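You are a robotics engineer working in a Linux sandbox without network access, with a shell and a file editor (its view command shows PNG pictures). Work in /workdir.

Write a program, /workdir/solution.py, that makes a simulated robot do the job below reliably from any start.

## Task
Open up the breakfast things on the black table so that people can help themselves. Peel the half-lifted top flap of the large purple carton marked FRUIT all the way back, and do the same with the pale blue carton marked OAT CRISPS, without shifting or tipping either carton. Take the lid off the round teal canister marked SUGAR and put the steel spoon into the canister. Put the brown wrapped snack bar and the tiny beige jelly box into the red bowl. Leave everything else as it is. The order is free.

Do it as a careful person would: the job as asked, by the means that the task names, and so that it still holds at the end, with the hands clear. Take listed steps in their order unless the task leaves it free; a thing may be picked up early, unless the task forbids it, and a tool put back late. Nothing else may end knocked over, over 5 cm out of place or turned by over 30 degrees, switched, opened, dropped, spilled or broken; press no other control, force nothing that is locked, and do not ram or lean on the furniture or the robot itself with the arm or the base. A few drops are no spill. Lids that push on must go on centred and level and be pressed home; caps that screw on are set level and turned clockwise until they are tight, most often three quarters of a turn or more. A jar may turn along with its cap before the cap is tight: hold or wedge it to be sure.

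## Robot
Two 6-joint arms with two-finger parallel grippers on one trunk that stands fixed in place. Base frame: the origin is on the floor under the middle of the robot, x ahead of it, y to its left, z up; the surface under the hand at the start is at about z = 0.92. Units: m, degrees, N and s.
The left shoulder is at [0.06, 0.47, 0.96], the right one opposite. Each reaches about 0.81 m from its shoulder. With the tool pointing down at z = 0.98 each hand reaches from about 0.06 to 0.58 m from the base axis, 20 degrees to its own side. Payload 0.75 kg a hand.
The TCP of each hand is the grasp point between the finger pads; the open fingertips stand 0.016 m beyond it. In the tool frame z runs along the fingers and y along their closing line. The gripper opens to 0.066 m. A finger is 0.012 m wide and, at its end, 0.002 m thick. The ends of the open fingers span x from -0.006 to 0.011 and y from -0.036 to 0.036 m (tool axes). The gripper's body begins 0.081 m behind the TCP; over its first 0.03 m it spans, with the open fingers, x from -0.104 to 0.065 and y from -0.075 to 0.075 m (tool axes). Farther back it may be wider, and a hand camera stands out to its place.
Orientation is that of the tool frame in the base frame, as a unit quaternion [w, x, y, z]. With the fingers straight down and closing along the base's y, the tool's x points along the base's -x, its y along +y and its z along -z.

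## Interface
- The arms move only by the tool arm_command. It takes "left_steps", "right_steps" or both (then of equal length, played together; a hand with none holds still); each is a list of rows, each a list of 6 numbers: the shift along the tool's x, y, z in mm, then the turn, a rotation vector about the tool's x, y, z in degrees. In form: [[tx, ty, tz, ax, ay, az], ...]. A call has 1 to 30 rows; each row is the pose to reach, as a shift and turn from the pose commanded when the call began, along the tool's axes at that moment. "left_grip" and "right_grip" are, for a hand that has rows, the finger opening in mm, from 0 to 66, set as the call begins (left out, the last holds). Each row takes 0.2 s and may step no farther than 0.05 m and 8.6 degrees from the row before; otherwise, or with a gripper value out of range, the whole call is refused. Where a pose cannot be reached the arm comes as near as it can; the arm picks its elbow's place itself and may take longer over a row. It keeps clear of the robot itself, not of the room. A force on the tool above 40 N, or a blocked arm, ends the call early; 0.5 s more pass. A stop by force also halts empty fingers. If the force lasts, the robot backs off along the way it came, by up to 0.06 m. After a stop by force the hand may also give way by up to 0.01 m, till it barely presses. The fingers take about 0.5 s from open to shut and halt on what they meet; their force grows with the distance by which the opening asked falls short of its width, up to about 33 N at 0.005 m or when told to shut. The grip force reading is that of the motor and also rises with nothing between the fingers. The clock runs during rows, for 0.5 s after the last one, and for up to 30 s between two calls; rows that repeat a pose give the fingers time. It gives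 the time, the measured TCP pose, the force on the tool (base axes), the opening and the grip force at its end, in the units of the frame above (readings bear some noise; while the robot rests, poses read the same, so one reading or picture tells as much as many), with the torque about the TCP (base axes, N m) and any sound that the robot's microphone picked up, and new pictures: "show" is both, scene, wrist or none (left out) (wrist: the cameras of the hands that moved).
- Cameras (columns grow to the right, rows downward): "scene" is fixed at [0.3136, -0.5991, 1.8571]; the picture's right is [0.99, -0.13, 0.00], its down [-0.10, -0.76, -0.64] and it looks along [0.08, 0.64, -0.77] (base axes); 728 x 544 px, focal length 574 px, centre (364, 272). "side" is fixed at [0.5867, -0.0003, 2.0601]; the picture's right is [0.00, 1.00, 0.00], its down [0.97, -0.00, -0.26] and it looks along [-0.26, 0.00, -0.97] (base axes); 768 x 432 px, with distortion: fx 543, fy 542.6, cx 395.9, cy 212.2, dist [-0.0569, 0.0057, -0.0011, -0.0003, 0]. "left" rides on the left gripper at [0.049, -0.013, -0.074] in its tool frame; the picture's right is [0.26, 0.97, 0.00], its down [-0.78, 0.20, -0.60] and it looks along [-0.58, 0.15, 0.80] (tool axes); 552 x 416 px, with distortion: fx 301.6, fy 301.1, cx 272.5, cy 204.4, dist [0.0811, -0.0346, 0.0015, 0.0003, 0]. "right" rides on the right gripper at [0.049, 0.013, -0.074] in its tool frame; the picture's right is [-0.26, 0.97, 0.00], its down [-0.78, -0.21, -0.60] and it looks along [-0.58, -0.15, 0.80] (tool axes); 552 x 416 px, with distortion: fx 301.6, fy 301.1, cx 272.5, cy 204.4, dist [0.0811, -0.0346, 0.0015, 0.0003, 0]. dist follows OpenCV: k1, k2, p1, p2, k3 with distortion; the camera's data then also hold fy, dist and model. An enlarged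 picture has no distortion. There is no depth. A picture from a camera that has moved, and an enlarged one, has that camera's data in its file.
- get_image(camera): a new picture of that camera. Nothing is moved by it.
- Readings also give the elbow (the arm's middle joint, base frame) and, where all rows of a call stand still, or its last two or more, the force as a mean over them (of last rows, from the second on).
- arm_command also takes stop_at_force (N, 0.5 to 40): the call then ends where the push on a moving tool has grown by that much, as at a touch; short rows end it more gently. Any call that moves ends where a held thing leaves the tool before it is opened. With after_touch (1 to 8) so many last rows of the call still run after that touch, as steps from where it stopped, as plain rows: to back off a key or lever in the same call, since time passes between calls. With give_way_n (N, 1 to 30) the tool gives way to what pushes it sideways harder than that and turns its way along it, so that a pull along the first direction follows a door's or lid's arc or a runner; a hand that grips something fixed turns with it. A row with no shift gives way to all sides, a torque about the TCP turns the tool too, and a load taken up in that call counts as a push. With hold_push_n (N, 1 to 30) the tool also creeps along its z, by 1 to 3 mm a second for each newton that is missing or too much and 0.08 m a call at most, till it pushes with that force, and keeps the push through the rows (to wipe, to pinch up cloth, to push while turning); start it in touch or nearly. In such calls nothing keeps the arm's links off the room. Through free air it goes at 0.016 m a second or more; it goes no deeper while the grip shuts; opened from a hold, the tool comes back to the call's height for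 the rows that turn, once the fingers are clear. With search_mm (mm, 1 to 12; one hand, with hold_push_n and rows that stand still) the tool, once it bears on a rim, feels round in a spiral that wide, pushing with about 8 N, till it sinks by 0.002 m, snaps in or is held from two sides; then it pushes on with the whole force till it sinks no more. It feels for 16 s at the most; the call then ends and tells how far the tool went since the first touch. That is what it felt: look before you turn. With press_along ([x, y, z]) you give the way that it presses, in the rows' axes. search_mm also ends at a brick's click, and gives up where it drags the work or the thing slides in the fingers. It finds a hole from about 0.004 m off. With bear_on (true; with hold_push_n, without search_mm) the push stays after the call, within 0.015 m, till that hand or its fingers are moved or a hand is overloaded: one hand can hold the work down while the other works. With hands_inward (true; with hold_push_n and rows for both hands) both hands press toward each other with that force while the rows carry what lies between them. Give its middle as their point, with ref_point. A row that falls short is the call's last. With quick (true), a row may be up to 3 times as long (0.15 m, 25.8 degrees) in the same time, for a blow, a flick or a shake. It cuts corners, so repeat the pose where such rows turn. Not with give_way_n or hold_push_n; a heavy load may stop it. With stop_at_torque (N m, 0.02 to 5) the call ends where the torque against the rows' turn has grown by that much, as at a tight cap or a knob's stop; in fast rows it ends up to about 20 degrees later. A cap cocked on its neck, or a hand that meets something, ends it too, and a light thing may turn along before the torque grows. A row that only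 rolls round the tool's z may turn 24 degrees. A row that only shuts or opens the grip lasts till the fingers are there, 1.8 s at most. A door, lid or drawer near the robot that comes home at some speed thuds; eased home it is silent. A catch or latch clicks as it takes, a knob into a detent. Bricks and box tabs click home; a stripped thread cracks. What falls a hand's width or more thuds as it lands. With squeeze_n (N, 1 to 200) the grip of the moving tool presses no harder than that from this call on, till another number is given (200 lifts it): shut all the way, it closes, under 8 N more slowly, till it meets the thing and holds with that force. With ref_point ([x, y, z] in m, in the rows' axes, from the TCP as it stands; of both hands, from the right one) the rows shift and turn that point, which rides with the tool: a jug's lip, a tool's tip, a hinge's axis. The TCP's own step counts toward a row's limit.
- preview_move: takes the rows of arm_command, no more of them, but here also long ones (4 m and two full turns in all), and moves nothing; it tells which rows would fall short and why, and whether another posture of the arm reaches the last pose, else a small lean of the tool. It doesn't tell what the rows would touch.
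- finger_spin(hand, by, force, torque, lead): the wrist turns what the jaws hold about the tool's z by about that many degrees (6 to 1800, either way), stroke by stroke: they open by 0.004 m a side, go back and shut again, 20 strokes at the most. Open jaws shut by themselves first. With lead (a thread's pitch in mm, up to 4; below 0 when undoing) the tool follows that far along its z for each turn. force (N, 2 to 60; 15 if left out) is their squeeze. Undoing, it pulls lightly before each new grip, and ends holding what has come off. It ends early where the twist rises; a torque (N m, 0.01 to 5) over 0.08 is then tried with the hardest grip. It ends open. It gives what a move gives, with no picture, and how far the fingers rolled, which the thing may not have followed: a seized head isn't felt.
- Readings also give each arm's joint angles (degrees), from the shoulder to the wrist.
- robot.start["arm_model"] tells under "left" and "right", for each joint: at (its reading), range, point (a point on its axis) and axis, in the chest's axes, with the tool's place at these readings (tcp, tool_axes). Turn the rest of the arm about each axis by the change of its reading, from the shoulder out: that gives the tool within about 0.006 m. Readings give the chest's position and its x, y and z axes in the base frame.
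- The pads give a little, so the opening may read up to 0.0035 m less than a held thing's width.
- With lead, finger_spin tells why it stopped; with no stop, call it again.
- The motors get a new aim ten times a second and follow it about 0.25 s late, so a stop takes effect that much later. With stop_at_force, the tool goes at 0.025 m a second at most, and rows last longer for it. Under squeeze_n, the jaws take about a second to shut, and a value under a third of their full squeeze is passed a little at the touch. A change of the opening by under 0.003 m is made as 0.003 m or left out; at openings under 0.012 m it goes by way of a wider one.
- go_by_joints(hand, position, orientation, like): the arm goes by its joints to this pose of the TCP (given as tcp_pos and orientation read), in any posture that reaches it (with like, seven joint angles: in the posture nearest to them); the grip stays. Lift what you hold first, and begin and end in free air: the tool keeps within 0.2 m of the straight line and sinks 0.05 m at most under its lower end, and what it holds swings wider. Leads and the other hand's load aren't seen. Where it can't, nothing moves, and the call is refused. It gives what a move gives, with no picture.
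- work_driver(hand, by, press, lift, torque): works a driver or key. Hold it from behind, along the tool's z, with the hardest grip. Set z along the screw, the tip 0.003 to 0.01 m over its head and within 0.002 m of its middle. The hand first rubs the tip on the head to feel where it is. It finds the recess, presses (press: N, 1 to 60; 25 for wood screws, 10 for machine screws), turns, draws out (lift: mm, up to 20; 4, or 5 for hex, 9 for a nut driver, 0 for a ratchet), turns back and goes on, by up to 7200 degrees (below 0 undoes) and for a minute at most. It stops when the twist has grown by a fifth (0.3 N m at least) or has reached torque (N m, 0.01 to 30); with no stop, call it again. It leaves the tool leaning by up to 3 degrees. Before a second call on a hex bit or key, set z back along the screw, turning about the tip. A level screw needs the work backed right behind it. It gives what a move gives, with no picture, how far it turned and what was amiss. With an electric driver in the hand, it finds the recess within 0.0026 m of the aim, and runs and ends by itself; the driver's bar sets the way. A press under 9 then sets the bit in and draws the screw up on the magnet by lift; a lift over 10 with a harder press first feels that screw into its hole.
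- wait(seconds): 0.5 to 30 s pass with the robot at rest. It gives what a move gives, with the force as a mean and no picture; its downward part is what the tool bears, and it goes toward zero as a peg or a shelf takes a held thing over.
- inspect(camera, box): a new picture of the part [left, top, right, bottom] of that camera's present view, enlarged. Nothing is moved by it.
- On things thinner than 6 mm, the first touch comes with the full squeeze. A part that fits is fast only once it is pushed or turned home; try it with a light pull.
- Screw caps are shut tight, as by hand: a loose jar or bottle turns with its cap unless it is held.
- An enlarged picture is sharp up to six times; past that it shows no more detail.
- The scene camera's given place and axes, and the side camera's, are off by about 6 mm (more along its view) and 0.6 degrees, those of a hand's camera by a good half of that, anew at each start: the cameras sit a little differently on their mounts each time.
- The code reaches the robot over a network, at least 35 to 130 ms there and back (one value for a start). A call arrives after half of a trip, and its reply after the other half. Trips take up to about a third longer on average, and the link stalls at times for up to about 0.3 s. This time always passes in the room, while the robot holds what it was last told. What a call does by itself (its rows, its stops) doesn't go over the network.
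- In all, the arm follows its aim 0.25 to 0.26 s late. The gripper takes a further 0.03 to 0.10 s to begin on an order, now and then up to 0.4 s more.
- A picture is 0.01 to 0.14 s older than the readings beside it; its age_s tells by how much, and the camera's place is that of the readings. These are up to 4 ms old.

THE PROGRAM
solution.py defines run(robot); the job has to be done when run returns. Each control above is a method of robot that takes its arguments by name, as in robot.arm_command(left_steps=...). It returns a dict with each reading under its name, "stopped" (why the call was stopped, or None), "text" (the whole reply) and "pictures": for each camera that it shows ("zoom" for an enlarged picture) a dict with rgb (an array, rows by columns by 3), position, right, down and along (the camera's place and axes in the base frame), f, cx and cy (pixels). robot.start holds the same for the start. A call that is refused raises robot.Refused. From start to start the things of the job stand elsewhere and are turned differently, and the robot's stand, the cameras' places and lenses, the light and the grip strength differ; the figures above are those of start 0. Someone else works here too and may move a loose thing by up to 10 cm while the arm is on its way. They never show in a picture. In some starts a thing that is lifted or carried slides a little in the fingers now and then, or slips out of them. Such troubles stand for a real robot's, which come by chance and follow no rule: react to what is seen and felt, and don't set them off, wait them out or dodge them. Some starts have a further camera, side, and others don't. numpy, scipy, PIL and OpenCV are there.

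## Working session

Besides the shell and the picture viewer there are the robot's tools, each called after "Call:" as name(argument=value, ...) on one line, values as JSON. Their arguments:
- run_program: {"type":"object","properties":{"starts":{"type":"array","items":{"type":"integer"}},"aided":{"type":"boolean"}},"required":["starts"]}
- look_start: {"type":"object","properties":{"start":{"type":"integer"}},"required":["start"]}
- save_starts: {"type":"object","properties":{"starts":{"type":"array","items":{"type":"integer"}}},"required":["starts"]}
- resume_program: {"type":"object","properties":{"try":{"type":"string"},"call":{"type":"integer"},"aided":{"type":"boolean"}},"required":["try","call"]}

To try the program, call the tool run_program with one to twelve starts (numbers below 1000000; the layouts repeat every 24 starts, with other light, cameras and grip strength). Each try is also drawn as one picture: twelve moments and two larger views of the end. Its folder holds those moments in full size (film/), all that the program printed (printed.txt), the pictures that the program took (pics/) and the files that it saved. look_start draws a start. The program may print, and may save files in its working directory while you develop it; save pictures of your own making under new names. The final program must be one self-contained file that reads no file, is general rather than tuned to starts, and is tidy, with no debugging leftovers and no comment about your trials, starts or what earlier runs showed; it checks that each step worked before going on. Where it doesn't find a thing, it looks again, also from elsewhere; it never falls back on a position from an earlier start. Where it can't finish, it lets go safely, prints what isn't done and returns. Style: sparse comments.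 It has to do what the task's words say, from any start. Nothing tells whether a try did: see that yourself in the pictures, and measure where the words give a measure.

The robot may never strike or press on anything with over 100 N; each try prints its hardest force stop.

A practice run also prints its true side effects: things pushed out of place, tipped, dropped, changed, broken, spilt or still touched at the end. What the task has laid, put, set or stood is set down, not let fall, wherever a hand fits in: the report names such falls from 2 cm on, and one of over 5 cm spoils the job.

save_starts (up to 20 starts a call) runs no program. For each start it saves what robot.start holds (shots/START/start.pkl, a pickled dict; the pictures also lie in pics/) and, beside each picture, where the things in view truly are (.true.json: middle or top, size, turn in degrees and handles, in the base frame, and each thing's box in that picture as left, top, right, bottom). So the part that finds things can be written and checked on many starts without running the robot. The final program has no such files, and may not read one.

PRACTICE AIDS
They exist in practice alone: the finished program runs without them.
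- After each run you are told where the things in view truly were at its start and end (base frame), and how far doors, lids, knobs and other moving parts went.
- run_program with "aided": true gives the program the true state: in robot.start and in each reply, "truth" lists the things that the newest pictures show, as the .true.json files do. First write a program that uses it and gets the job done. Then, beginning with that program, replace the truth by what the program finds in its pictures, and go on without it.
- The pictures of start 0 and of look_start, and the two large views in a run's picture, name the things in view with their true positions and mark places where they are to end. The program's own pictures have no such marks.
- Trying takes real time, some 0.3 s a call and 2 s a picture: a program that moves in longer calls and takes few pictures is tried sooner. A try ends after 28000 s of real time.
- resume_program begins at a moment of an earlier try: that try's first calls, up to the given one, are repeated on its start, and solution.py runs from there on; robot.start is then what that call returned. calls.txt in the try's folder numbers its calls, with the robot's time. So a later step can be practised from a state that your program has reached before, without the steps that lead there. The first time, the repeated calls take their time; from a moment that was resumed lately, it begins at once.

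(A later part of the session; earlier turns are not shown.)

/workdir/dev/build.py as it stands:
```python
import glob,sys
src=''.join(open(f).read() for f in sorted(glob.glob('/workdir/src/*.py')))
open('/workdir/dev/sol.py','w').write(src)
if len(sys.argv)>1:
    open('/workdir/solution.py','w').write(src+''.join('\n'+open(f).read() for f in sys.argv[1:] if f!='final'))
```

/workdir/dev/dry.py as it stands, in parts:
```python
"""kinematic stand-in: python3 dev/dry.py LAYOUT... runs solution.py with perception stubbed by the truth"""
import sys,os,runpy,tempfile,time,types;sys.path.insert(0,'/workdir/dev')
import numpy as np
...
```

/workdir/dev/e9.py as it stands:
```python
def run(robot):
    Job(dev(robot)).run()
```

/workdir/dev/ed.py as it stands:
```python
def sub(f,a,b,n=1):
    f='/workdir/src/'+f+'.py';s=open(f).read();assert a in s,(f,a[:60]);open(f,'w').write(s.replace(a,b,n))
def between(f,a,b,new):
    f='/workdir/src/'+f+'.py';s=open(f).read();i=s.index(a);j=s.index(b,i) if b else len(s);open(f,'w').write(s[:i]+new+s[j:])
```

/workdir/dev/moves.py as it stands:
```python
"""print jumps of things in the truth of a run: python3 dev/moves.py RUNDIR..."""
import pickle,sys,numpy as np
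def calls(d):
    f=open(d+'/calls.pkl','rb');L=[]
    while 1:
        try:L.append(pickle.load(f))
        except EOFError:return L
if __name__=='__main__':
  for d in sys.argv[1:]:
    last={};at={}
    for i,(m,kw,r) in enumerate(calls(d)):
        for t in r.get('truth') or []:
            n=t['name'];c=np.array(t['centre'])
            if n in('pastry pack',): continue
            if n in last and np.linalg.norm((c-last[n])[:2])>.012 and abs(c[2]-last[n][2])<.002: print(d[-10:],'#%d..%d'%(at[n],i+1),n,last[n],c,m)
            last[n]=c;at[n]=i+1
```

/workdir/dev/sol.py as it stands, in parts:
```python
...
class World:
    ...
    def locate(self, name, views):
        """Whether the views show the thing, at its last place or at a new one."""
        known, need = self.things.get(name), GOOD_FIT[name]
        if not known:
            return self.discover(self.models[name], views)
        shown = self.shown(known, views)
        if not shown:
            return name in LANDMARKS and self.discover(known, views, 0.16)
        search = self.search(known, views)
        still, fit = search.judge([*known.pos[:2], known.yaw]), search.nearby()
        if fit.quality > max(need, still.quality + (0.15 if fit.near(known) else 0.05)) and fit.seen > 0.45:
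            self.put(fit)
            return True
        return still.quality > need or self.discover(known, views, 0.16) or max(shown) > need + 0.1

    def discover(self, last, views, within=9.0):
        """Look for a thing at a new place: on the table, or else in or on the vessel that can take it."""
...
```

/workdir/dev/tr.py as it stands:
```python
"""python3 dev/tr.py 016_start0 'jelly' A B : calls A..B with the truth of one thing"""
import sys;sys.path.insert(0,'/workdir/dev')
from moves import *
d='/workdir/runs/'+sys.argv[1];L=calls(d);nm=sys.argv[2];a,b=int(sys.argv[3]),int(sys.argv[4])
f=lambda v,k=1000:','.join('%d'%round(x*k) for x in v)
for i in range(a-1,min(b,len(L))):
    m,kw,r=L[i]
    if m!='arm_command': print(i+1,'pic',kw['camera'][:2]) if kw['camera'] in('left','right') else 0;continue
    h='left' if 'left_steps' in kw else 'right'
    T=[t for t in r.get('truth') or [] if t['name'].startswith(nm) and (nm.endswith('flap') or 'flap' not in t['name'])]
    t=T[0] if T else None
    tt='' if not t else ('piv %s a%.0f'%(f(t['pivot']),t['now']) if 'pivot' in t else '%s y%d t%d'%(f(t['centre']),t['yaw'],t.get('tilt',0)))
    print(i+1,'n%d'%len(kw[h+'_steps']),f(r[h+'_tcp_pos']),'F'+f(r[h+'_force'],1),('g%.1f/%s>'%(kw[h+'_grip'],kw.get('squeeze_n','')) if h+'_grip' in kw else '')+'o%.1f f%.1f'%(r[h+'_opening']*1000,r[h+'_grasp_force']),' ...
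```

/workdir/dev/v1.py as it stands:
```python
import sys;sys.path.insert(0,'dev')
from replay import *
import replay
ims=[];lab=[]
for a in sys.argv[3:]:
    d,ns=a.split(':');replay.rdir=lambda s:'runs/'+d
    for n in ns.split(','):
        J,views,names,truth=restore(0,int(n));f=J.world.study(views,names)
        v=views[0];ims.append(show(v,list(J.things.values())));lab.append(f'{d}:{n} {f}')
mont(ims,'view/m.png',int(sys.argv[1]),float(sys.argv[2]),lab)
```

View /workdir/view/m.png

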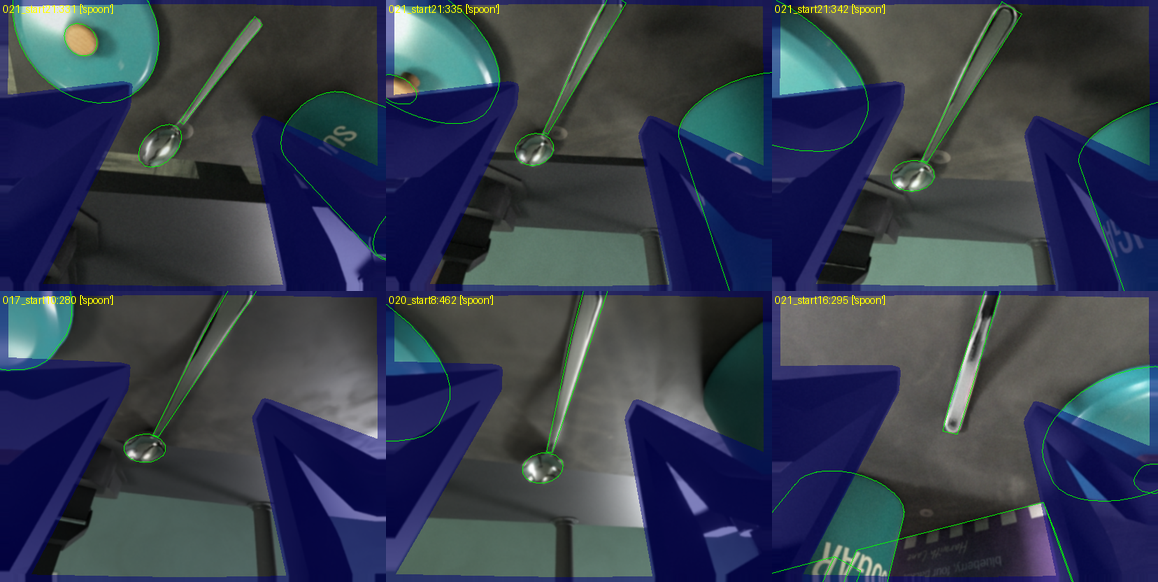

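```bash
cd /workdir && python3 - <<'E'
import sys;sys.path.insert(0,'/workdir/dev')
from ed import *
sub('g_world','''        return still.quality > need or self.discover(known, views, 0.16) or max(shown) > need + 0.1
''','''        faint = 0.4 if name == 'spoon' else need + 0.1
        return still.quality > need or self.discover(known, views, 0.16) or max(shown) > faint
''')
E
python3 dev/build.py final && OMP_NUM_THREADS=1 python3 dev/dry.py 17 18 && python3 dev/build.py dev/rec.py dev/e9.py
```

```text
L17 calls 246 rows 980 pics 97 t5 All done.
L18 calls 251 rows 1016 pics 97 t6 All done.
```

Call:
run_program(starts=[17,18,19,23,44,24,25,27], aided=true)

```text
start 17: the program ran to its end; ended at 393 s after 346 calls; force stops 0; side effects: none; picture: runs/022_start17/film.png
truly, at the start (base frame, m): pastry box flap middle [0.572, 0.13, 1.13], turned to 39.6 degrees (shut 0.0, open 170.0); oat cereal box flap middle [0.572, -0.12, 1.135], turned to 39.8 degrees (shut 0.0, open 170.0); canister middle [0.45, 0.082, 0.987], turned 177.0 degrees; spoon middle [0.399, 0.253, 0.929], turned 39.0 degrees; snack bar middle [0.372, -0.253, 0.931], turned 160.0 degrees; bowl middle [0.41, -0.09, 0.946], turned -90.0 degrees; jelly box middle [0.592, -0.272, 0.945], turned -64.0 degrees; raisin box middle [0.397, -0.738, 0.987], turned 0.0 degrees; sponge middle [0.62, -0.445, 0.936]; can of soup middle [0.528, -0.74, 0.975], turned -70.0 degrees; camera power brick middle [0.645, 0.435, 0.935], turned -90.0 degrees; pastry pack middle [0.559, 0.184, 0.994], turned -90.0 degrees; shortbread box middle [0.633, -0.625, 0.957], turned -87.0 degrees; right table drawer middle [0.475, -0.53, 0.781], slid to 0.0 (shut 0.0, open 0.33); lid middle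 [0.45, 0.082, 1.063], turned 177.0 degrees; pastry pack middle [0.581, 0.184, 0.994], turned -90.0 degrees
truly, at the end (base frame, m): pastry box flap middle [0.627, 0.13, 1.117], turned to 169.6 degrees (shut 0.0, open 170.0); oat cereal box flap middle [0.622, -0.12, 1.124], turned to 169.4 degrees (shut 0.0, open 170.0); canister middle [0.451, 0.083, 0.987], turned 177.0 degrees; spoon middle [0.468, 0.066, 1.011], turned 136.0 degrees; snack bar middle [0.408, -0.085, 0.963], turned -131.0 degrees; bowl middle [0.41, -0.09, 0.946], turned -89.0 degrees; jelly box middle [0.431, -0.108, 0.956], turned -132.0 degrees; lid middle [0.386, 0.39, 0.942], turned -162.0 degrees; raisin box middle [0.397, -0.738, 0.987], turned 0.0 degrees; sponge middle [0.62, -0.445, 0.936]; can of soup middle [0.528, -0.74, 0.975], turned -70.0 degrees; camera power brick middle [0.645, 0.435, 0.935], turned -90.0 degrees; pastry pack middle [0.559, 0.184, 0.994], turned -90.0 degrees; shortbread box middle [0.633, -0.625, 0.957], turned -87.0 degrees; right table drawer middle [0.475, -0.53, 0.781], slid to 0.0 (shut 0.0, open 0.33); pastry pack middle [0.581, 0.184, 0.994], turned -90.0 degrees
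truly, parts that move: pastry box flap turns from 0 (shut) to 170 (open) degrees: 39.6 at the start, 39.6 to 169.6 on the way, 169.6 at the end; oat cereal box flap turns from 0 (shut) to 170 (open) degrees: 39.8 at the start, 39.8 to 169.4 on the way, 169.4 at the end; right table drawer slides from 0 (shut) to 330 (open) mm: 0 at the start, 0 to 0 on the way, 0 at the end; left table drawer slides from 0 (shut) to 330 (open) mm: 0 at the start, 0 to 0 on the way, 0 at the end
Setback: the right arm stopped in row 4 (right hand): the held thing left the tool; the commanded pose is now the measured one
All done.

start 18: the program ran to its end; ended at 455 s after 358 calls; force stops 0; side effects: none; picture: runs/022_start18/film.png
truly, at the start (base frame, m): pastry box flap middle [0.552, 0.157, 1.13], turned to 39.6 degrees (shut 0.0, open 170.0); oat cereal box flap middle [0.552, -0.093, 1.135], turned to 39.8 degrees (shut 0.0, open 170.0); canister middle [0.423, 0.093, 0.987], turned -168.0 degrees; spoon middle [0.347, 0.266, 0.929], turned -1.0 degrees; snack bar middle [0.359, -0.23, 0.931], turned 161.0 degrees; bowl middle [0.329, -0.099, 0.946], turned 94.0 degrees; jelly box middle [0.551, -0.311, 0.945], turned 104.0 degrees; sponge middle [0.57, -0.495, 0.936]; raisin box middle [0.347, -0.788, 0.987], turned 0.0 degrees; camera power brick middle [0.595, 0.385, 0.935], turned -90.0 degrees; pastry pack middle [0.539, 0.211, 0.994], turned -90.0 degrees; shortbread box middle [0.583, -0.675, 0.957], turned -87.0 degrees; pastry pack middle [0.561, 0.211, 0.994], turned -90.0 degrees; can of soup middle [0.478, -0.79, 0.975], turned -70.0 degrees; lid middle [0.423, 0.093, 1.063], turned -168.0 degrees; right table drawer middle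 [0.425, -0.58, 0.781], slid to 0.0 (shut 0.0, open 0.33)
truly, at the end (base frame, m): pastry box flap middle [0.607, 0.157, 1.117], turned to 169.8 degrees (shut 0.0, open 170.0); oat cereal box flap middle [0.603, -0.092, 1.124], turned to 169.1 degrees (shut 0.0, open 170.0); canister middle [0.424, 0.094, 0.987], turned -168.0 degrees; spoon middle [0.44, 0.081, 1.009], turned 136.0 degrees; snack bar middle [0.33, -0.096, 0.96], turned 57.0 degrees; bowl middle [0.33, -0.099, 0.946], turned 95.0 degrees; jelly box middle [0.364, -0.121, 0.979], turned -38.0 degrees; lid middle [0.349, 0.391, 0.942], turned -147.0 degrees; sponge middle [0.57, -0.495, 0.936]; raisin box middle [0.347, -0.788, 0.987], turned 0.0 degrees; camera power brick middle [0.595, 0.385, 0.935], turned -90.0 degrees; pastry pack middle [0.539, 0.211, 0.994], turned -90.0 degrees; pastry pack middle [0.561, 0.211, 0.994], turned -90.0 degrees; shortbread box middle [0.583, -0.675, 0.957], turned -87.0 degrees; can of soup middle [0.478, -0.79, 0.975], turned -70.0 degrees; camera mains cord middle [0.416, 0.474, 0.761]
truly, parts that move: pastry box flap turns from 0 (shut) to 170 (open) degrees: 39.6 at the start, 39.6 to 169.8 on the way, 169.8 at the end; oat cereal box flap turns from 0 (shut) to 170 (open) degrees: 39.8 at the start, 39.8 to 169.1 on the way, 169.1 at the end; right table drawer slides from 0 (shut) to 330 (open) mm: 0 at the start, 0 to 0 on the way, 0 at the end; left table drawer slides from 0 (shut) to 330 (open) mm: 0 at the start, 0 to 0 on the way, 0 at the end
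Setback: the jelly has moved
Setback: the jelly has moved
All done.

start 19: the program ran to its end; ended at 405 s after 355 calls; force stops 0; side effects: none; picture: runs/022_start19/film.png
truly, at the start (base frame, m): pastry box flap middle [0.552, 0.14, 1.13], turned to 39.6 degrees (shut 0.0, open 170.0); oat cereal box flap middle [0.552, -0.11, 1.135], turned to 39.8 degrees (shut 0.0, open 170.0); canister middle [0.367, 0.075, 0.987], turned 75.0 degrees; spoon middle [0.446, 0.327, 0.929], turned 162.0 degrees; snack bar middle [0.425, -0.322, 0.931], turned -159.0 degrees; bowl middle [0.39, -0.08, 0.946], turned -90.0 degrees; jelly box middle [0.46, -0.2, 0.945], turned -119.0 degrees; raisin box middle [0.347, -0.588, 0.987], turned 0.0 degrees; can of soup middle [0.478, -0.59, 0.975], turned -70.0 degrees; rice cake box middle [0.365, -0.716, 1.005], turned -96.0 degrees; shortbread box middle [0.583, -0.475, 0.957], turned -87.0 degrees; camera power brick middle [0.595, 0.585, 0.935], turned -90.0 degrees; can of vegetables middle [0.52, -0.725, 0.961], turned -90.0 degrees; sponge middle [0.57, -0.295, 0.936]; pastry pack middle [0.539, 0.194, 0.994], turned -90.0 degrees; right table drawer middle [0.425, -0.38, 0.781], slid to 0.0 (shut 0.0, open 0.33)
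truly, at the end (base frame, m): pastry box flap middle [0.607, 0.14, 1.117], turned to 170.0 degrees (shut 0.0, open 170.0); oat cereal box flap middle [0.603, -0.109, 1.125], turned to 168.1 degrees (shut 0.0, open 170.0); canister middle [0.367, 0.075, 0.987], turned 75.0 degrees; spoon middle [0.397, 0.074, 1.013], turned 177.0 degrees; snack bar middle [0.388, -0.077, 0.963], turned -131.0 degrees; bowl middle [0.39, -0.08, 0.946], turned -90.0 degrees; jelly box middle [0.412, -0.099, 0.961], turned -132.0 degrees; raisin box middle [0.347, -0.588, 0.987], turned 0.0 degrees; can of soup middle [0.478, -0.59, 0.975], turned -70.0 degrees; lid middle [0.498, 0.472, 0.942], turned 135.0 degrees; rice cake box middle [0.365, -0.716, 1.005], turned -96.0 degrees; shortbread box middle [0.583, -0.475, 0.957], turned -87.0 degrees; camera power brick middle [0.595, 0.585, 0.935], turned -90.0 degrees; can of vegetables middle [0.52, -0.725, 0.961], turned -90.0 degrees; sponge middle [0.57, -0.295, 0.936]; pastry pack middle [0.539, 0.194, 0.994], turned -90.0 degrees
truly, parts that move: pastry box flap turns from 0 (shut) to 170 (open) degrees: 39.6 at the start, 39.6 to 170 on the way, 170 at the end; oat cereal box flap turns from 0 (shut) to 170 (open) degrees: 39.8 at the start, 39.8 to 168.1 on the way, 168.1 at the end; right table drawer slides from 0 (shut) to 330 (open) mm: 0 at the start, 0 to 0 on the way, 0 at the end; left table drawer slides from 0 (shut) to 330 (open) mm: 0 at the start, 0 to 0 on the way, 0 at the end
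All done.

start 23: the program ran to its end; ended at 409 s after 348 calls; force stops 0; side effects: none; picture: runs/022_start23/film.png
truly, at the start (base frame, m): pastry box flap middle [0.552, 0.096, 1.13], turned to 39.6 degrees (shut 0.0, open 170.0); oat cereal box flap middle [0.552, -0.154, 1.135], turned to 39.8 degrees (shut 0.0, open 170.0); canister middle [0.389, 0.038, 0.987], turned -171.0 degrees; spoon middle [0.369, 0.174, 0.929], turned 23.0 degrees; snack bar middle [0.312, -0.378, 0.931], turned 89.0 degrees; bowl middle [0.353, -0.133, 0.946], turned 80.0 degrees; jelly box middle [0.589, -0.309, 0.945], turned 173.0 degrees; sponge middle [0.57, -0.595, 0.936]; camera power brick middle [0.595, 0.285, 0.935], turned -90.0 degrees; camera mains cord middle [0.416, 0.374, 0.761]; oat cereal box middle [0.55, -0.154, 1.019], turned -90.0 degrees; pastry pack middle [0.539, 0.15, 0.994], turned -90.0 degrees; pastry pack middle [0.561, 0.15, 0.994], turned -90.0 degrees; right table drawer middle [0.425, -0.68, 0.781], slid to 0.0 (shut 0.0, open 0.33)
truly, at the end (base frame, m): pastry box flap middle [0.607, 0.096, 1.117], turned to 169.8 degrees (shut 0.0, open 170.0); oat cereal box flap middle [0.602, -0.154, 1.124], turned to 170.0 degrees (shut 0.0, open 170.0); canister middle [0.389, 0.038, 0.987], turned -171.0 degrees; spoon middle [0.405, 0.023, 1.009], turned 134.0 degrees; snack bar middle [0.352, -0.132, 0.961], turned 43.0 degrees; bowl middle [0.353, -0.133, 0.946], turned 80.0 degrees; jelly box middle [0.373, -0.155, 0.965], turned -137.0 degrees; lid middle [0.348, 0.293, 0.942], turned -151.0 degrees; sponge middle [0.57, -0.595, 0.936]; camera power brick middle [0.595, 0.285, 0.935], turned -90.0 degrees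; camera mains cord middle [0.416, 0.374, 0.761]; oat cereal box middle [0.55, -0.154, 1.019], turned -90.0 degrees; pastry pack middle [0.539, 0.15, 0.994], turned -90.0 degrees; pastry pack middle [0.561, 0.15, 0.994], turned -90.0 degrees
truly, parts that move: pastry box flap turns from 0 (shut) to 170 (open) degrees: 39.6 at the start, 39.6 to 169.8 on the way, 169.8 at the end; oat cereal box flap turns from 0 (shut) to 170 (open) degrees: 39.8 at the start, 39.8 to 170 on the way, 170 at the end; right table drawer slides from 0 (shut) to 330 (open) mm: 0 at the start, 0 to 0 on the way, 0 at the end; left table drawer slides from 0 (shut) to 330 (open) mm: 0 at the start, 0 to 0 on the way, 0 at the end
All done.

start 44: the program ran to its end; ended at 437 s after 351 calls; force stops 0; side effects: none; picture: runs/022_start44/film.png
truly, at the start (base frame, m): pastry box flap middle [0.552, 0.119, 1.13], turned to 39.6 degrees (shut 0.0, open 170.0); oat cereal box flap middle [0.552, -0.131, 1.135], turned to 39.8 degrees (shut 0.0, open 170.0); canister middle [0.372, 0.051, 0.987], turned -102.0 degrees; spoon middle [0.314, 0.237, 0.929], turned 63.0 degrees; snack bar middle [0.411, -0.335, 0.931], turned -76.0 degrees; bowl middle [0.408, -0.126, 0.946], turned 80.0 degrees; jelly box middle [0.623, -0.27, 0.945], turned -72.0 degrees; raisin box middle [0.347, -0.688, 0.987], turned 0.0 degrees; can of soup middle [0.478, -0.69, 0.975], turned -70.0 degrees; sponge middle [0.57, -0.395, 0.936]; shortbread box middle [0.583, -0.575, 0.957], turned -87.0 degrees; camera power brick middle [0.595, 0.485, 0.935], turned -90.0 degrees; rice cake box middle [0.365, -0.816, 1.005], turned -96.0 degrees; right table drawer middle [0.425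, -0.48, 0.781], slid to 0.0 (shut 0.0, open 0.33); camera mains cord middle [0.416, 0.574, 0.761]; lid middle [0.372, 0.051, 1.063], turned -102.0 degrees
truly, at the end (base frame, m): pastry box flap middle [0.606, 0.12, 1.117], turned to 170.0 degrees (shut 0.0, open 170.0); oat cereal box flap middle [0.602, -0.131, 1.124], turned to 170.0 degrees (shut 0.0, open 170.0); canister middle [0.372, 0.051, 0.987], turned -102.0 degrees; spoon middle [0.384, 0.033, 1.009], turned 120.0 degrees; snack bar middle [0.41, -0.127, 0.961], turned -137.0 degrees; bowl middle [0.408, -0.126, 0.946], turned 80.0 degrees; jelly box middle [0.378, -0.1, 0.979], turned -47.0 degrees; raisin box middle [0.347, -0.688, 0.987], turned 0.0 degrees; lid middle [0.479, 0.397, 0.942], turned -41.0 degrees; can of soup middle [0.478, -0.69, 0.975], turned -70.0 degrees; sponge middle [0.57, -0.395, 0.936]; shortbread box middle [0.583, -0.575, 0.957], turned -87.0 degrees; camera power brick middle [0.595, 0.485, 0.935], turned -90.0 degrees; rice cake box middle [0.365, -0.816, 1.005], turned -96.0 degrees; right table drawer middle [0.425, -0.48, 0.781], slid to 0.0 (shut 0.0, open 0.33); pastry pack middle [0.538, 0.173, 0.994], turned -90.0 degrees
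truly, parts that move: pastry box flap turns from 0 (shut) to 170 (open) degrees: 39.6 at the start, 39.6 to 170 on the way, 170 at the end; oat cereal box flap turns from 0 (shut) to 170 (open) degrees: 39.8 at the start, 39.8 to 170 on the way, 170 at the end; right table drawer slides from 0 (shut) to 330 (open) mm: 0 at the start, 0 to 0 on the way, 0 at the end; left table drawer slides from 0 (shut) to 330 (open) mm: 0 at the start, 0 to 0 on the way, 0 at the end
All done.

start 24: the program ran to its end; ended at 520 s after 443 calls; force stops 0; side effects: none; picture: runs/022_start24/film.png
truly, at the start (base frame, m): pastry box flap middle [0.552, 0.208, 1.13], turned to 39.6 degrees (shut 0.0, open 170.0); oat cereal box flap middle [0.552, -0.042, 1.135], turned to 39.8 degrees (shut 0.0, open 170.0); canister middle [0.386, 0.162, 0.987], turned 76.0 degrees; spoon middle [0.343, 0.324, 0.929], turned 164.0 degrees; snack bar middle [0.341, -0.225, 0.931], turned 60.0 degrees; bowl middle [0.364, -0.055, 0.946], turned 172.0 degrees; jelly box middle [0.565, -0.3, 0.945], turned -176.0 degrees; lid middle [0.386, 0.162, 1.063], turned 76.0 degrees; sponge middle [0.57, -0.495, 0.936]; raisin box middle [0.347, -0.788, 0.987], turned 0.0 degrees; camera power brick middle [0.595, 0.385, 0.935], turned -90.0 degrees; pastry box middle [0.55, 0.208, 1.015], turned -90.0 degrees; shortbread box middle [0.583, -0.675, 0.957], turned -87.0 degrees; can of soup middle [0.478, -0.79, 0.975], turned -70.0 degrees; right table drawer middle [0.425, -0.58, 0.781], slid to 0.0 (shut 0.0, open 0.33); camera mains cord middle [0.416, 0.474, 0.761]
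truly, at the end (base frame, m): pastry box flap middle [0.606, 0.208, 1.118], turned to 169.4 degrees (shut 0.0, open 170.0); oat cereal box flap middle [0.603, -0.042, 1.124], turned to 169.7 degrees (shut 0.0, open 170.0); canister middle [0.387, 0.163, 0.987], turned 76.0 degrees; spoon middle [0.371, 0.147, 1.008], turned 20.0 degrees; snack bar middle [0.363, -0.053, 0.962], turned 58.0 degrees; bowl middle [0.366, -0.054, 0.946], turned 172.0 degrees; jelly box middle [0.392, -0.069, 0.962], turned -124.0 degrees; lid middle [0.391, 0.403, 0.942], turned 95.0 degrees; pastry pack middle [0.539, 0.262, 0.994], turned -90.0 degrees; sponge middle [0.57, -0.495, 0.936]; raisin box middle [0.347, -0.788, 0.987], turned 0.0 degrees; pastry pack middle [0.561, 0.262, 0.994], turned -90.0 degrees; camera power brick middle [0.595, 0.385, 0.935], turned -90.0 degrees; pastry box middle [0.55, 0.208, 1.015], turned -90.0 degrees; shortbread box middle [0.583, -0.675, 0.957], turned -87.0 degrees; camera mains cord middle [0.416, 0.474, 0.761]
truly, parts that move: pastry box flap turns from 0 (shut) to 170 (open) degrees: 39.6 at the start, 39.6 to 169.4 on the way, 169.4 at the end; oat cereal box flap turns from 0 (shut) to 170 (open) degrees: 39.8 at the start, 39.8 to 169.7 on the way, 169.7 at the end; right table drawer slides from 0 (shut) to 330 (open) mm: 0 at the start, 0 to 0 on the way, 0 at the end; left table drawer slides from 0 (shut) to 330 (open) mm: 0 at the start, 0 to 0 on the way, 0 at the end
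Setback: the jelly is not in view
Setback: the jelly is not in view
Setback: the jelly is not in view
Setback: the jelly is not in view
Setback: the jelly is not in view
All done.

start 25: the program ran to its end; ended at 457 s after 400 calls; force stops 0; side effects: jelly box was let fall 3 cm into its place; picture: runs/022_start25/film.png
truly, at the start (base frame, m): pastry box flap middle [0.552, 0.216, 1.13], turned to 39.6 degrees (shut 0.0, open 170.0); oat cereal box flap middle [0.552, -0.034, 1.135], turned to 39.8 degrees (shut 0.0, open 170.0); canister middle [0.364, 0.15, 0.987], turned -11.0 degrees; spoon middle [0.357, 0.392, 0.929], turned -130.0 degrees; snack bar middle [0.37, -0.167, 0.931], turned -13.0 degrees; bowl middle [0.357, -0.012, 0.946], turned -86.0 degrees; jelly box middle [0.434, -0.291, 0.945], turned 28.0 degrees; raisin box middle [0.347, -0.688, 0.987], turned 0.0 degrees; can of soup middle [0.478, -0.69, 0.975], turned -70.0 degrees; lid middle [0.364, 0.15, 1.063], turned -11.0 degrees; pastry pack middle [0.539, 0.27, 0.994], turned -90.0 degrees; sponge middle [0.57, -0.395, 0.936]; shortbread box middle [0.583, -0.575, 0.957], turned -87.0 degrees; pastry pack middle [0.561, 0.27, 0.994], turned -90.0 degrees; camera power brick middle [0.595, 0.485, 0.935], turned -90.0 degrees; rice cake box middle [0.365, -0.816, 1.005], turned -96.0 degrees
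truly, at the end (base frame, m): pastry box flap middle [0.607, 0.216, 1.117], turned to 170.0 degrees (shut 0.0, open 170.0); oat cereal box flap middle [0.614, -0.029, 1.124], turned to 170.0 degrees (shut 0.0, open 170.0); canister middle [0.364, 0.15, 0.987], turned -10.0 degrees; spoon middle [0.386, 0.127, 1.014], turned 129.0 degrees; snack bar middle [0.363, 0.01, 0.956], turned -126.0 degrees; bowl middle [0.357, -0.012, 0.946], turned -86.0 degrees; jelly box middle [0.38, -0.019, 0.957], turned 54.0 degrees; raisin box middle [0.347, -0.688, 0.987], turned 0.0 degrees; lid middle [0.531, 0.424, 0.957], turned 16.0 degrees; can of soup middle [0.478, -0.69, 0.975], turned -70.0 degrees; pastry pack middle [0.539, 0.27, 0.994], turned -90.0 degrees; sponge middle [0.57, -0.395, 0.936]; pastry pack middle [0.561, 0.27, 0.994], turned -90.0 degrees; shortbread box middle [0.583, -0.575, 0.957], turned -87.0 degrees; camera power brick middle [0.595, 0.485, 0.935], turned -90.0 degrees; rice cake box middle [0.365, -0.816, 1.005], turned -96.0 degrees
truly, parts that move: pastry box flap turns from 0 (shut) to 170 (open) degrees: 39.6 at the start, 39.6 to 170 on the way, 170 at the end; oat cereal box flap turns from 0 (shut) to 170 (open) degrees: 39.8 at the start, 39.8 to 170 on the way, 170 at the end; right table drawer slides from 0 (shut) to 330 (open) mm: 0 at the start, 0 to 0 on the way, 0 at the end; left table drawer slides from 0 (shut) to 330 (open) mm: 0 at the start, 0 to 0 on the way, 0 at the end
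Setback: the bar has moved
All done.

start 27: the program ran to its end; ended at 381 s after 346 calls; force stops 0; side effects: none; picture: runs/022_start27/film.png
truly, at the start (base frame, m): pastry box flap middle [0.552, 0.194, 1.13], turned to 39.6 degrees (shut 0.0, open 170.0); oat cereal box flap middle [0.552, -0.056, 1.135], turned to 39.8 degrees (shut 0.0, open 170.0); canister middle [0.417, 0.153, 0.987], turned 3.0 degrees; spoon middle [0.401, 0.288, 0.929], turned 4.0 degrees; snack bar middle [0.314, -0.204, 0.931], turned -140.0 degrees; bowl middle [0.384, -0.049, 0.946], turned 166.0 degrees; jelly box middle [0.606, -0.251, 0.945], turned 79.0 degrees; sponge middle [0.57, -0.495, 0.936]; lid middle [0.417, 0.153, 1.063], turned 3.0 degrees; raisin box middle [0.347, -0.788, 0.987], turned 0.0 degrees; pastry pack middle [0.539, 0.248, 0.994], turned -90.0 degrees; camera power brick middle [0.595, 0.385, 0.935], turned -90.0 degrees; pastry pack middle [0.561, 0.248, 0.994], turned -90.0 degrees; shortbread box middle [0.583, -0.675, 0.957], turned -87.0 degrees; pastry box middle [0.55, 0.194, 1.015], turned -90.0 degrees; can of soup middle [0.478, -0.79, 0.975], turned -70.0 degrees
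truly, at the end (base frame, m): pastry box flap middle [0.607, 0.194, 1.117], turned to 170.0 degrees (shut 0.0, open 170.0); oat cereal box flap middle [0.603, -0.056, 1.124], turned to 169.4 degrees (shut 0.0, open 170.0); canister middle [0.417, 0.153, 0.987], turned 3.0 degrees; spoon middle [0.432, 0.138, 1.009], turned 134.0 degrees; snack bar middle [0.386, -0.046, 0.962], turned -134.0 degrees; bowl middle [0.385, -0.048, 0.946], turned 165.0 degrees; jelly box middle [0.408, -0.069, 0.965], turned 46.0 degrees; lid middle [0.35, 0.403, 0.942], turned 24.0 degrees; sponge middle [0.57, -0.495, 0.936]; raisin box middle [0.347, -0.788, 0.987], turned 0.0 degrees; pastry pack middle [0.539, 0.248, 0.994], turned -90.0 degrees; camera power brick middle [0.595, 0.385, 0.935], turned -90.0 degrees; pastry pack middle [0.561, 0.248, 0.994], turned -90.0 degrees; pastry box middle [0.55, 0.194, 1.015], turned -90.0 degrees; shortbread box middle [0.583, -0.675, 0.957], turned -87.0 degrees; can of soup middle [0.478, -0.79, 0.975], turned -70.0 degrees
truly, parts that move: pastry box flap turns from 0 (shut) to 170 (open) degrees: 39.6 at the start, 39.6 to 170 on the way, 170 at the end; oat cereal box flap turns from 0 (shut) to 170 (open) degrees: 39.8 at the start, 39.8 to 169.4 on the way, 169.4 at the end; right table drawer slides from 0 (shut) to 330 (open) mm: 0 at the start, 0 to 0 on the way, 0 at the end; left table drawer slides from 0 (shut) to 330 (open) mm: 0 at the start, 0 to 0 on the way, 0 at the end
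All done.
```

```bash
cd /workdir && python3 dev/rep.py 022 && python3 dev/moves.py runs/022_start* | cut -c1-200; grep "study" runs/022_start25/dev.txt | cut -c1-200 | sed -n 2,40p
```

```text
022_start17 fru sway+0--0 end0,0 fl170(172) oat sway+4--0 end1,0 fl169(170) falls sna2,jel4,lid1,spo4 | right arm stopped in row 4 (right hand): held thing left tool; commanded pose is now measured one; All done.
022_start18 fru sway+0--0 end0,0 fl170(171) oat sway+4--0 end2,1 fl169(170) falls sna4,jel15,lid1,spo11 | jelly has moved; All done.
022_start19 fru sway+0--0 end0,0 fl170(171) oat sway+6--0 end2,1 fl168(169) falls sna0,jel16,lid0,spo7 | All done.
022_start23 fru sway+0--0 end0,0 fl170(171) oat sway+5--0 end1,0 fl170(170) falls sna1,jel5,lid1,spo12 | All done.
022_start24 fru sway+0--0 end0,0 fl169(171) oat sway+3--0 end1,0 fl170(170) falls sna2,jel0,lid1,spo10 | jelly is not in view; All done.
022_start25 fru sway+0--0 end0,0 fl170(171) oat sway+17--0 end12,2 fl126(134)>126(132)>170(170) falls sna13,jel36,lid10,spo3 | bar has moved; All done.
022_start27 fru sway+0--0 end0,0 fl170(172) oat sway+2--0 end1,0 fl169(171) falls sna0,jel8,lid2,spo8 | All done.
022_start44 fru sway+0-1 end-1,0 fl170(170) oat sway+5--0 end1,0 fl170(170) falls sna0,jel19,lid0,spo9 | All done.
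22_start18 #70..71 jelly box [ 0.551 -0.311  0.945] [ 0.563 -0.292  0.945] arm_command
22_start18 #71..72 jelly box [ 0.563 -0.292  0.945] [ 0.58  -0.261  0.945] get_image
22_start18 #73..74 jelly box [ 0.581 -0.259  0.945] [ 0.592 -0.24   0.945] get_image
  study17 ['bowl', 'canister', 'fruit', 'oat', 'bar', 'jelly', 'spoon'] found ['bowl', 'canister', 'fruit', 'oat', 'bar', 'jelly', 'spoon'] :: bowl 2,-4/0 | canister 2,-5/0 | fruit 1,-4/-0 fl39(40) pi
  study21 ['bar'] found ['bar'] :: bar 3,-1/1 cpu0.4
  study28 ['bar'] found ['bar'] :: bar 17,-1/0 cpu0.4
  study33 ['bar'] found ['bar'] :: bar 17,-3/0 cpu0.4
  study40 ['bar'] found ['bar'] :: bar 16,-3/1 cpu0.4
  study57 ['bowl'] found ['bowl'] :: bowl 2,-3/0 cpu0.4
  study64 ['bowl'] found ['bowl'] :: bowl 2,-3/0 cpu0.4
  study78 ['bar', 'bowl'] found ['bowl', 'bar'] :: bowl 2,-2/0 | bar 4,0/-3 cpu0.5
  study80 ['bowl', 'canister', 'fruit', 'oat', 'jelly', 'spoon'] found ['bowl', 'canister', 'fruit', 'oat', 'jelly', 'spoon'] :: bowl 1,-2/0 | canister 2,-4/0 | fruit 0,-4/-0 fl39(40) piv[0.577, 0.216
  study84 ['jelly'] found ['jelly'] :: jelly 2,0/-0 cpu0.4
  study91 ['jelly'] found ['jelly'] :: jelly 1,0/-0 cpu0.3
  study108 ['bowl'] found ['bowl'] :: bowl 1,-3/0 cpu0.4
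  study115 ['bowl'] found ['bowl'] :: bowl 1,-2/0 cpu0.4
  study129 ['jelly', 'bowl'] found ['bowl', 'jelly'] :: bowl 1,-2/0 | jelly 6,4/1 cpu0.7
  study131 ['bowl', 'canister', 'fruit', 'oat', 'spoon'] found ['bowl', 'canister', 'fruit', 'oat', 'spoon'] :: bowl 1,-1/0 | canister 2,-4/0 | fruit 0,-4/-0 fl39(40) piv[0.577, 0.216, 1.111] | oat 1,
  study135 ['oat'] found ['oat'] :: oat 1,-2/-0 fl40(40) piv[0.574, -0.034, 1.118] cpu0.4
  study144 ['oat'] found ['oat'] :: oat 1,-2/-0 fl40(40) piv[0.574, -0.034, 1.118] cpu0.3
  study180 ['oat'] found ['oat'] :: oat -2,-3/4 fl134(126) piv[0.586, -0.032, 1.118] cpu0.4
  study184 ['oat'] found ['oat'] :: oat 0,-3/5 fl132(126) piv[0.586, -0.032, 1.118] cpu0.4
  study193 ['oat'] found ['oat'] :: oat 0,-4/6 fl132(126) piv[0.586, -0.032, 1.118] cpu0.4
  study231 ['oat'] found ['oat'] :: oat 1,-3/6 fl170(170) piv[0.586, -0.032, 1.118] cpu0.4
  study235 ['bowl', 'canister', 'fruit', 'oat', 'spoon'] found ['bowl', 'canister', 'fruit', 'oat', 'spoon'] :: bowl 2,-2/0 | canister 2,-4/0 | fruit 0,-4/-0 fl39(40) piv[0.577, 0.216, 1.111] | oat 1,
  study240 ['fruit'] found ['fruit'] :: fruit 0,-4/-0 fl39(40) piv[0.577, 0.216, 1.111] cpu0.4
  study249 ['fruit'] found ['fruit'] :: fruit 0,-4/-0 fl39(40) piv[0.577, 0.216, 1.111] cpu0.4
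  study288 ['fruit'] found ['fruit'] :: fruit 0,-4/0 fl171(170) piv[0.577, 0.216, 1.111] cpu0.4
  study290 ['bowl', 'canister', 'fruit', 'oat', 'spoon'] found ['bowl', 'canister', 'fruit', 'oat', 'spoon'] :: bowl 1,-3/0 | canister 2,-4/0 | fruit 0,-4/0 fl171(170) piv[0.577, 0.216, 1.111] | oat 1
  study294 ['canister'] found ['canister'] :: canister 2,-3/0 cpu0.4
  study301 ['canister'] found ['canister'] :: canister 2,-3/0 cpu0.4
  study331 ['lid', ''] found ['lid'] :: lid 7,-1/0 cpu0.4
  study333 ['bowl', 'canister', 'fruit', 'oat', 'spoon', 'lid'] found ['bowl', 'canister', 'fruit', 'oat', 'spoon'] :: bowl 1,-3/0 | canister 2,-3/0 | fruit 0,-3/0 fl171(170) piv[0.577, 0.216, 1.111] 
  study337 ['spoon'] found ['spoon'] :: spoon 3,-2/0 cpu0.5
  study341 ['spoon'] found ['spoon'] :: spoon 3,-2/0 cpu0.4
  study348 ['spoon'] found ['spoon'] :: spoon 3,0/-0 cpu0.4
  study363 ['canister'] found ['canister'] :: canister 2,-3/0 cpu0.2
  study369 ['canister'] found ['canister'] :: canister 2,-3/0 cpu0.3
  study385 ['canister'] found ['canister'] :: canister 1,-4/0 cpu0.3
  study399 ['canister'] found ['canister'] :: canister 1,-3/0 cpu0.4
```

View /workdir/runs/022_start25/film.png

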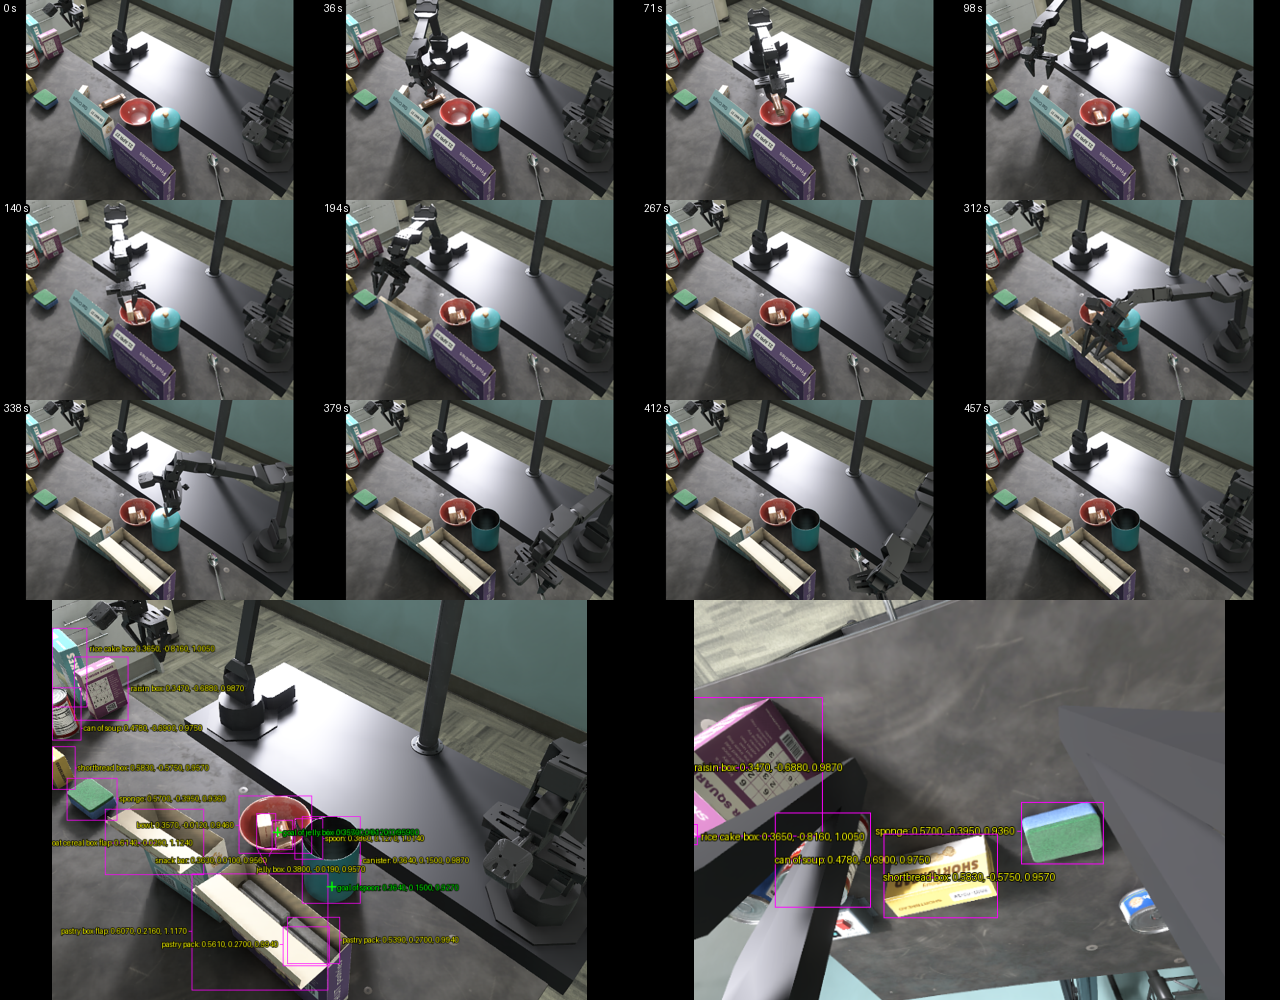

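```bash
cd /workdir && python3 dev/v1.py 3 0.7 022_start25:21,28,33,78,129,331; python3 dev/tr.py 022_start25 'oat cereal box flap' 136 178 | cut -c1-120
```

```text
136 n4 447,-90,1179 F-9,-10,-7 o65.7 f0.1 | piv 574,-34,1118 a40 
137 n3 457,-91,1176 F-10,-11,-8 o65.7 f0.0 | piv 574,-34,1118 a40 
138 n3 468,-93,1174 F-12,-10,-7 o65.7 f0.1 | piv 574,-34,1118 a40 
139 n3 477,-91,1173 F-12,-11,-7 o65.7 f0.2 | piv 574,-34,1118 a40 
140 n3 489,-91,1170 F-12,-11,-8 o65.7 f0.0 | piv 574,-34,1118 a40 
141 n3 500,-92,1168 F-12,-12,-7 o65.7 f0.2 | piv 574,-34,1118 a40 
142 pic ri
145 n3 504,-92,1168 F-12,-11,-6 o65.7 f0.1 | piv 574,-34,1118 a40 
146 n3 510,-91,1167 F-12,-12,-8 o65.7 f0.1 | piv 574,-34,1118 a40 
147 n3 514,-92,1167 F-14,-12,-7 o65.7 f0.1 | piv 574,-34,1118 a40 
148 n3 520,-91,1168 F-13,-13,-9 o65.7 f0.1 | piv 574,-34,1118 a40 
149 n3 524,-91,1168 F-14,-12,-9 o65.7 f0.1 | piv 574,-34,1118 a40 
150 n4 530,-90,1168 F-14,-13,-9 o65.7 f0.1 | piv 574,-34,1118 a40 
151 n3 534,-92,1167 F-12,-10,-6 o65.7 f0.0 | piv 574,-34,1118 a40 
152 n3 540,-92,1166 F-14,-13,-10 o65.7 f0.0 | piv 574,-34,1118 a40 
153 n3 544,-92,1166 F-13,-11,-6 o65.7 f0.0 | piv 574,-34,1118 a40 
154 n3 549,-92,1167 F-16,-14,-11 o65.7 f1.0 | piv 575,-34,1118 a42 
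155 n3 554,-91,1167 F-16,-13,-10 o65.7 f0.1 | piv 575,-34,1118 a44 
156 n3 558,-91,1172 F-16,-14,-11 o65.7 f0.1 | piv 575,-34,1118 a51 
157 n3 559,-91,1176 F-18,-13,-11 o65.7 f0.0 | piv 575,-34,1118 a57 
158 n3 562,-90,1181 F-16,-14,-11 o65.7 f0.3 | piv 575,-34,1118 a64 
159 n3 564,-91,1186 F-17,-14,-12 o65.7 f0.0 | piv 575,-34,1118 a73 
160 n3 567,-90,1188 F-18,-14,-12 o65.7 f0.0 | piv 574,-34,1118 a78 
161 n3 570,-90,1191 F-17,-14,-14 o65.7 f0.0 | piv 574,-34,1118 a86 
162 n3 574,-90,1195 F-19,-15,-13 o65.7 f0.1 | piv 574,-34,1118 a94 
163 n3 579,-90,1195 F-19,-16,-13 o65.7 f0.7 | piv 574,-34,1118 a99 
164 n3 582,-90,1195 F-20,-16,-14 o65.7 f0.4 | piv 575,-34,1118 a104 
165 n4 587,-90,1195 F-19,-14,-12 o65.7 f0.5 | piv 576,-33,1118 a106 
166 n3 592,-89,1198 F-3,-2,2 o65.7 f0.1 | piv 582,-32,1119 a108 
167 n4 596,-90,1186 F-17,-13,-10 o65.7 f0.0 | piv 586,-32,1118 a108 
168 n3 600,-91,1189 F-22,-15,-13 o65.7 f0.0 | piv 586,-32,1118 a108 
169 n5 603,-92,1181 F-6,-4,1 o65.7 f0.1 | piv 587,-32,1118 a108 
170 n2 606,-93,1179 F-9,-8,-3 o65.7 f0.1 | piv 589,-31,1118 a108 
171 n3 606,-90,1178 F1,0,6 o65.7 f0.0 | piv 591,-31,1118 a108 
172 n2 605,-91,1171 F-4,-2,0 o65.7 f0.0 | piv 591,-31,1118 a109 
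173 n2 603,-92,1166 F-19,-13,-11 o65.7 f0.0 | piv 590,-31,1118 a109 
174 n2 602,-94,1161 F-21,-17,-13 o65.7 f0.0 | piv 590,-31,1118 a109 
175 n2 612,-87,1185 F-14,-10,-6 o65.7 f0.2 | piv 586,-32,1118 a126 
176 n5 588,-99,1226 F21,15,10 o65.7 f0.0 | piv 586,-32,1118 a126 
177 n6 431,-96,1187 F10,14,7 g66.0/>o65.7 f0.0 | piv 586,-32,1118 a126 
178 pic ri
```

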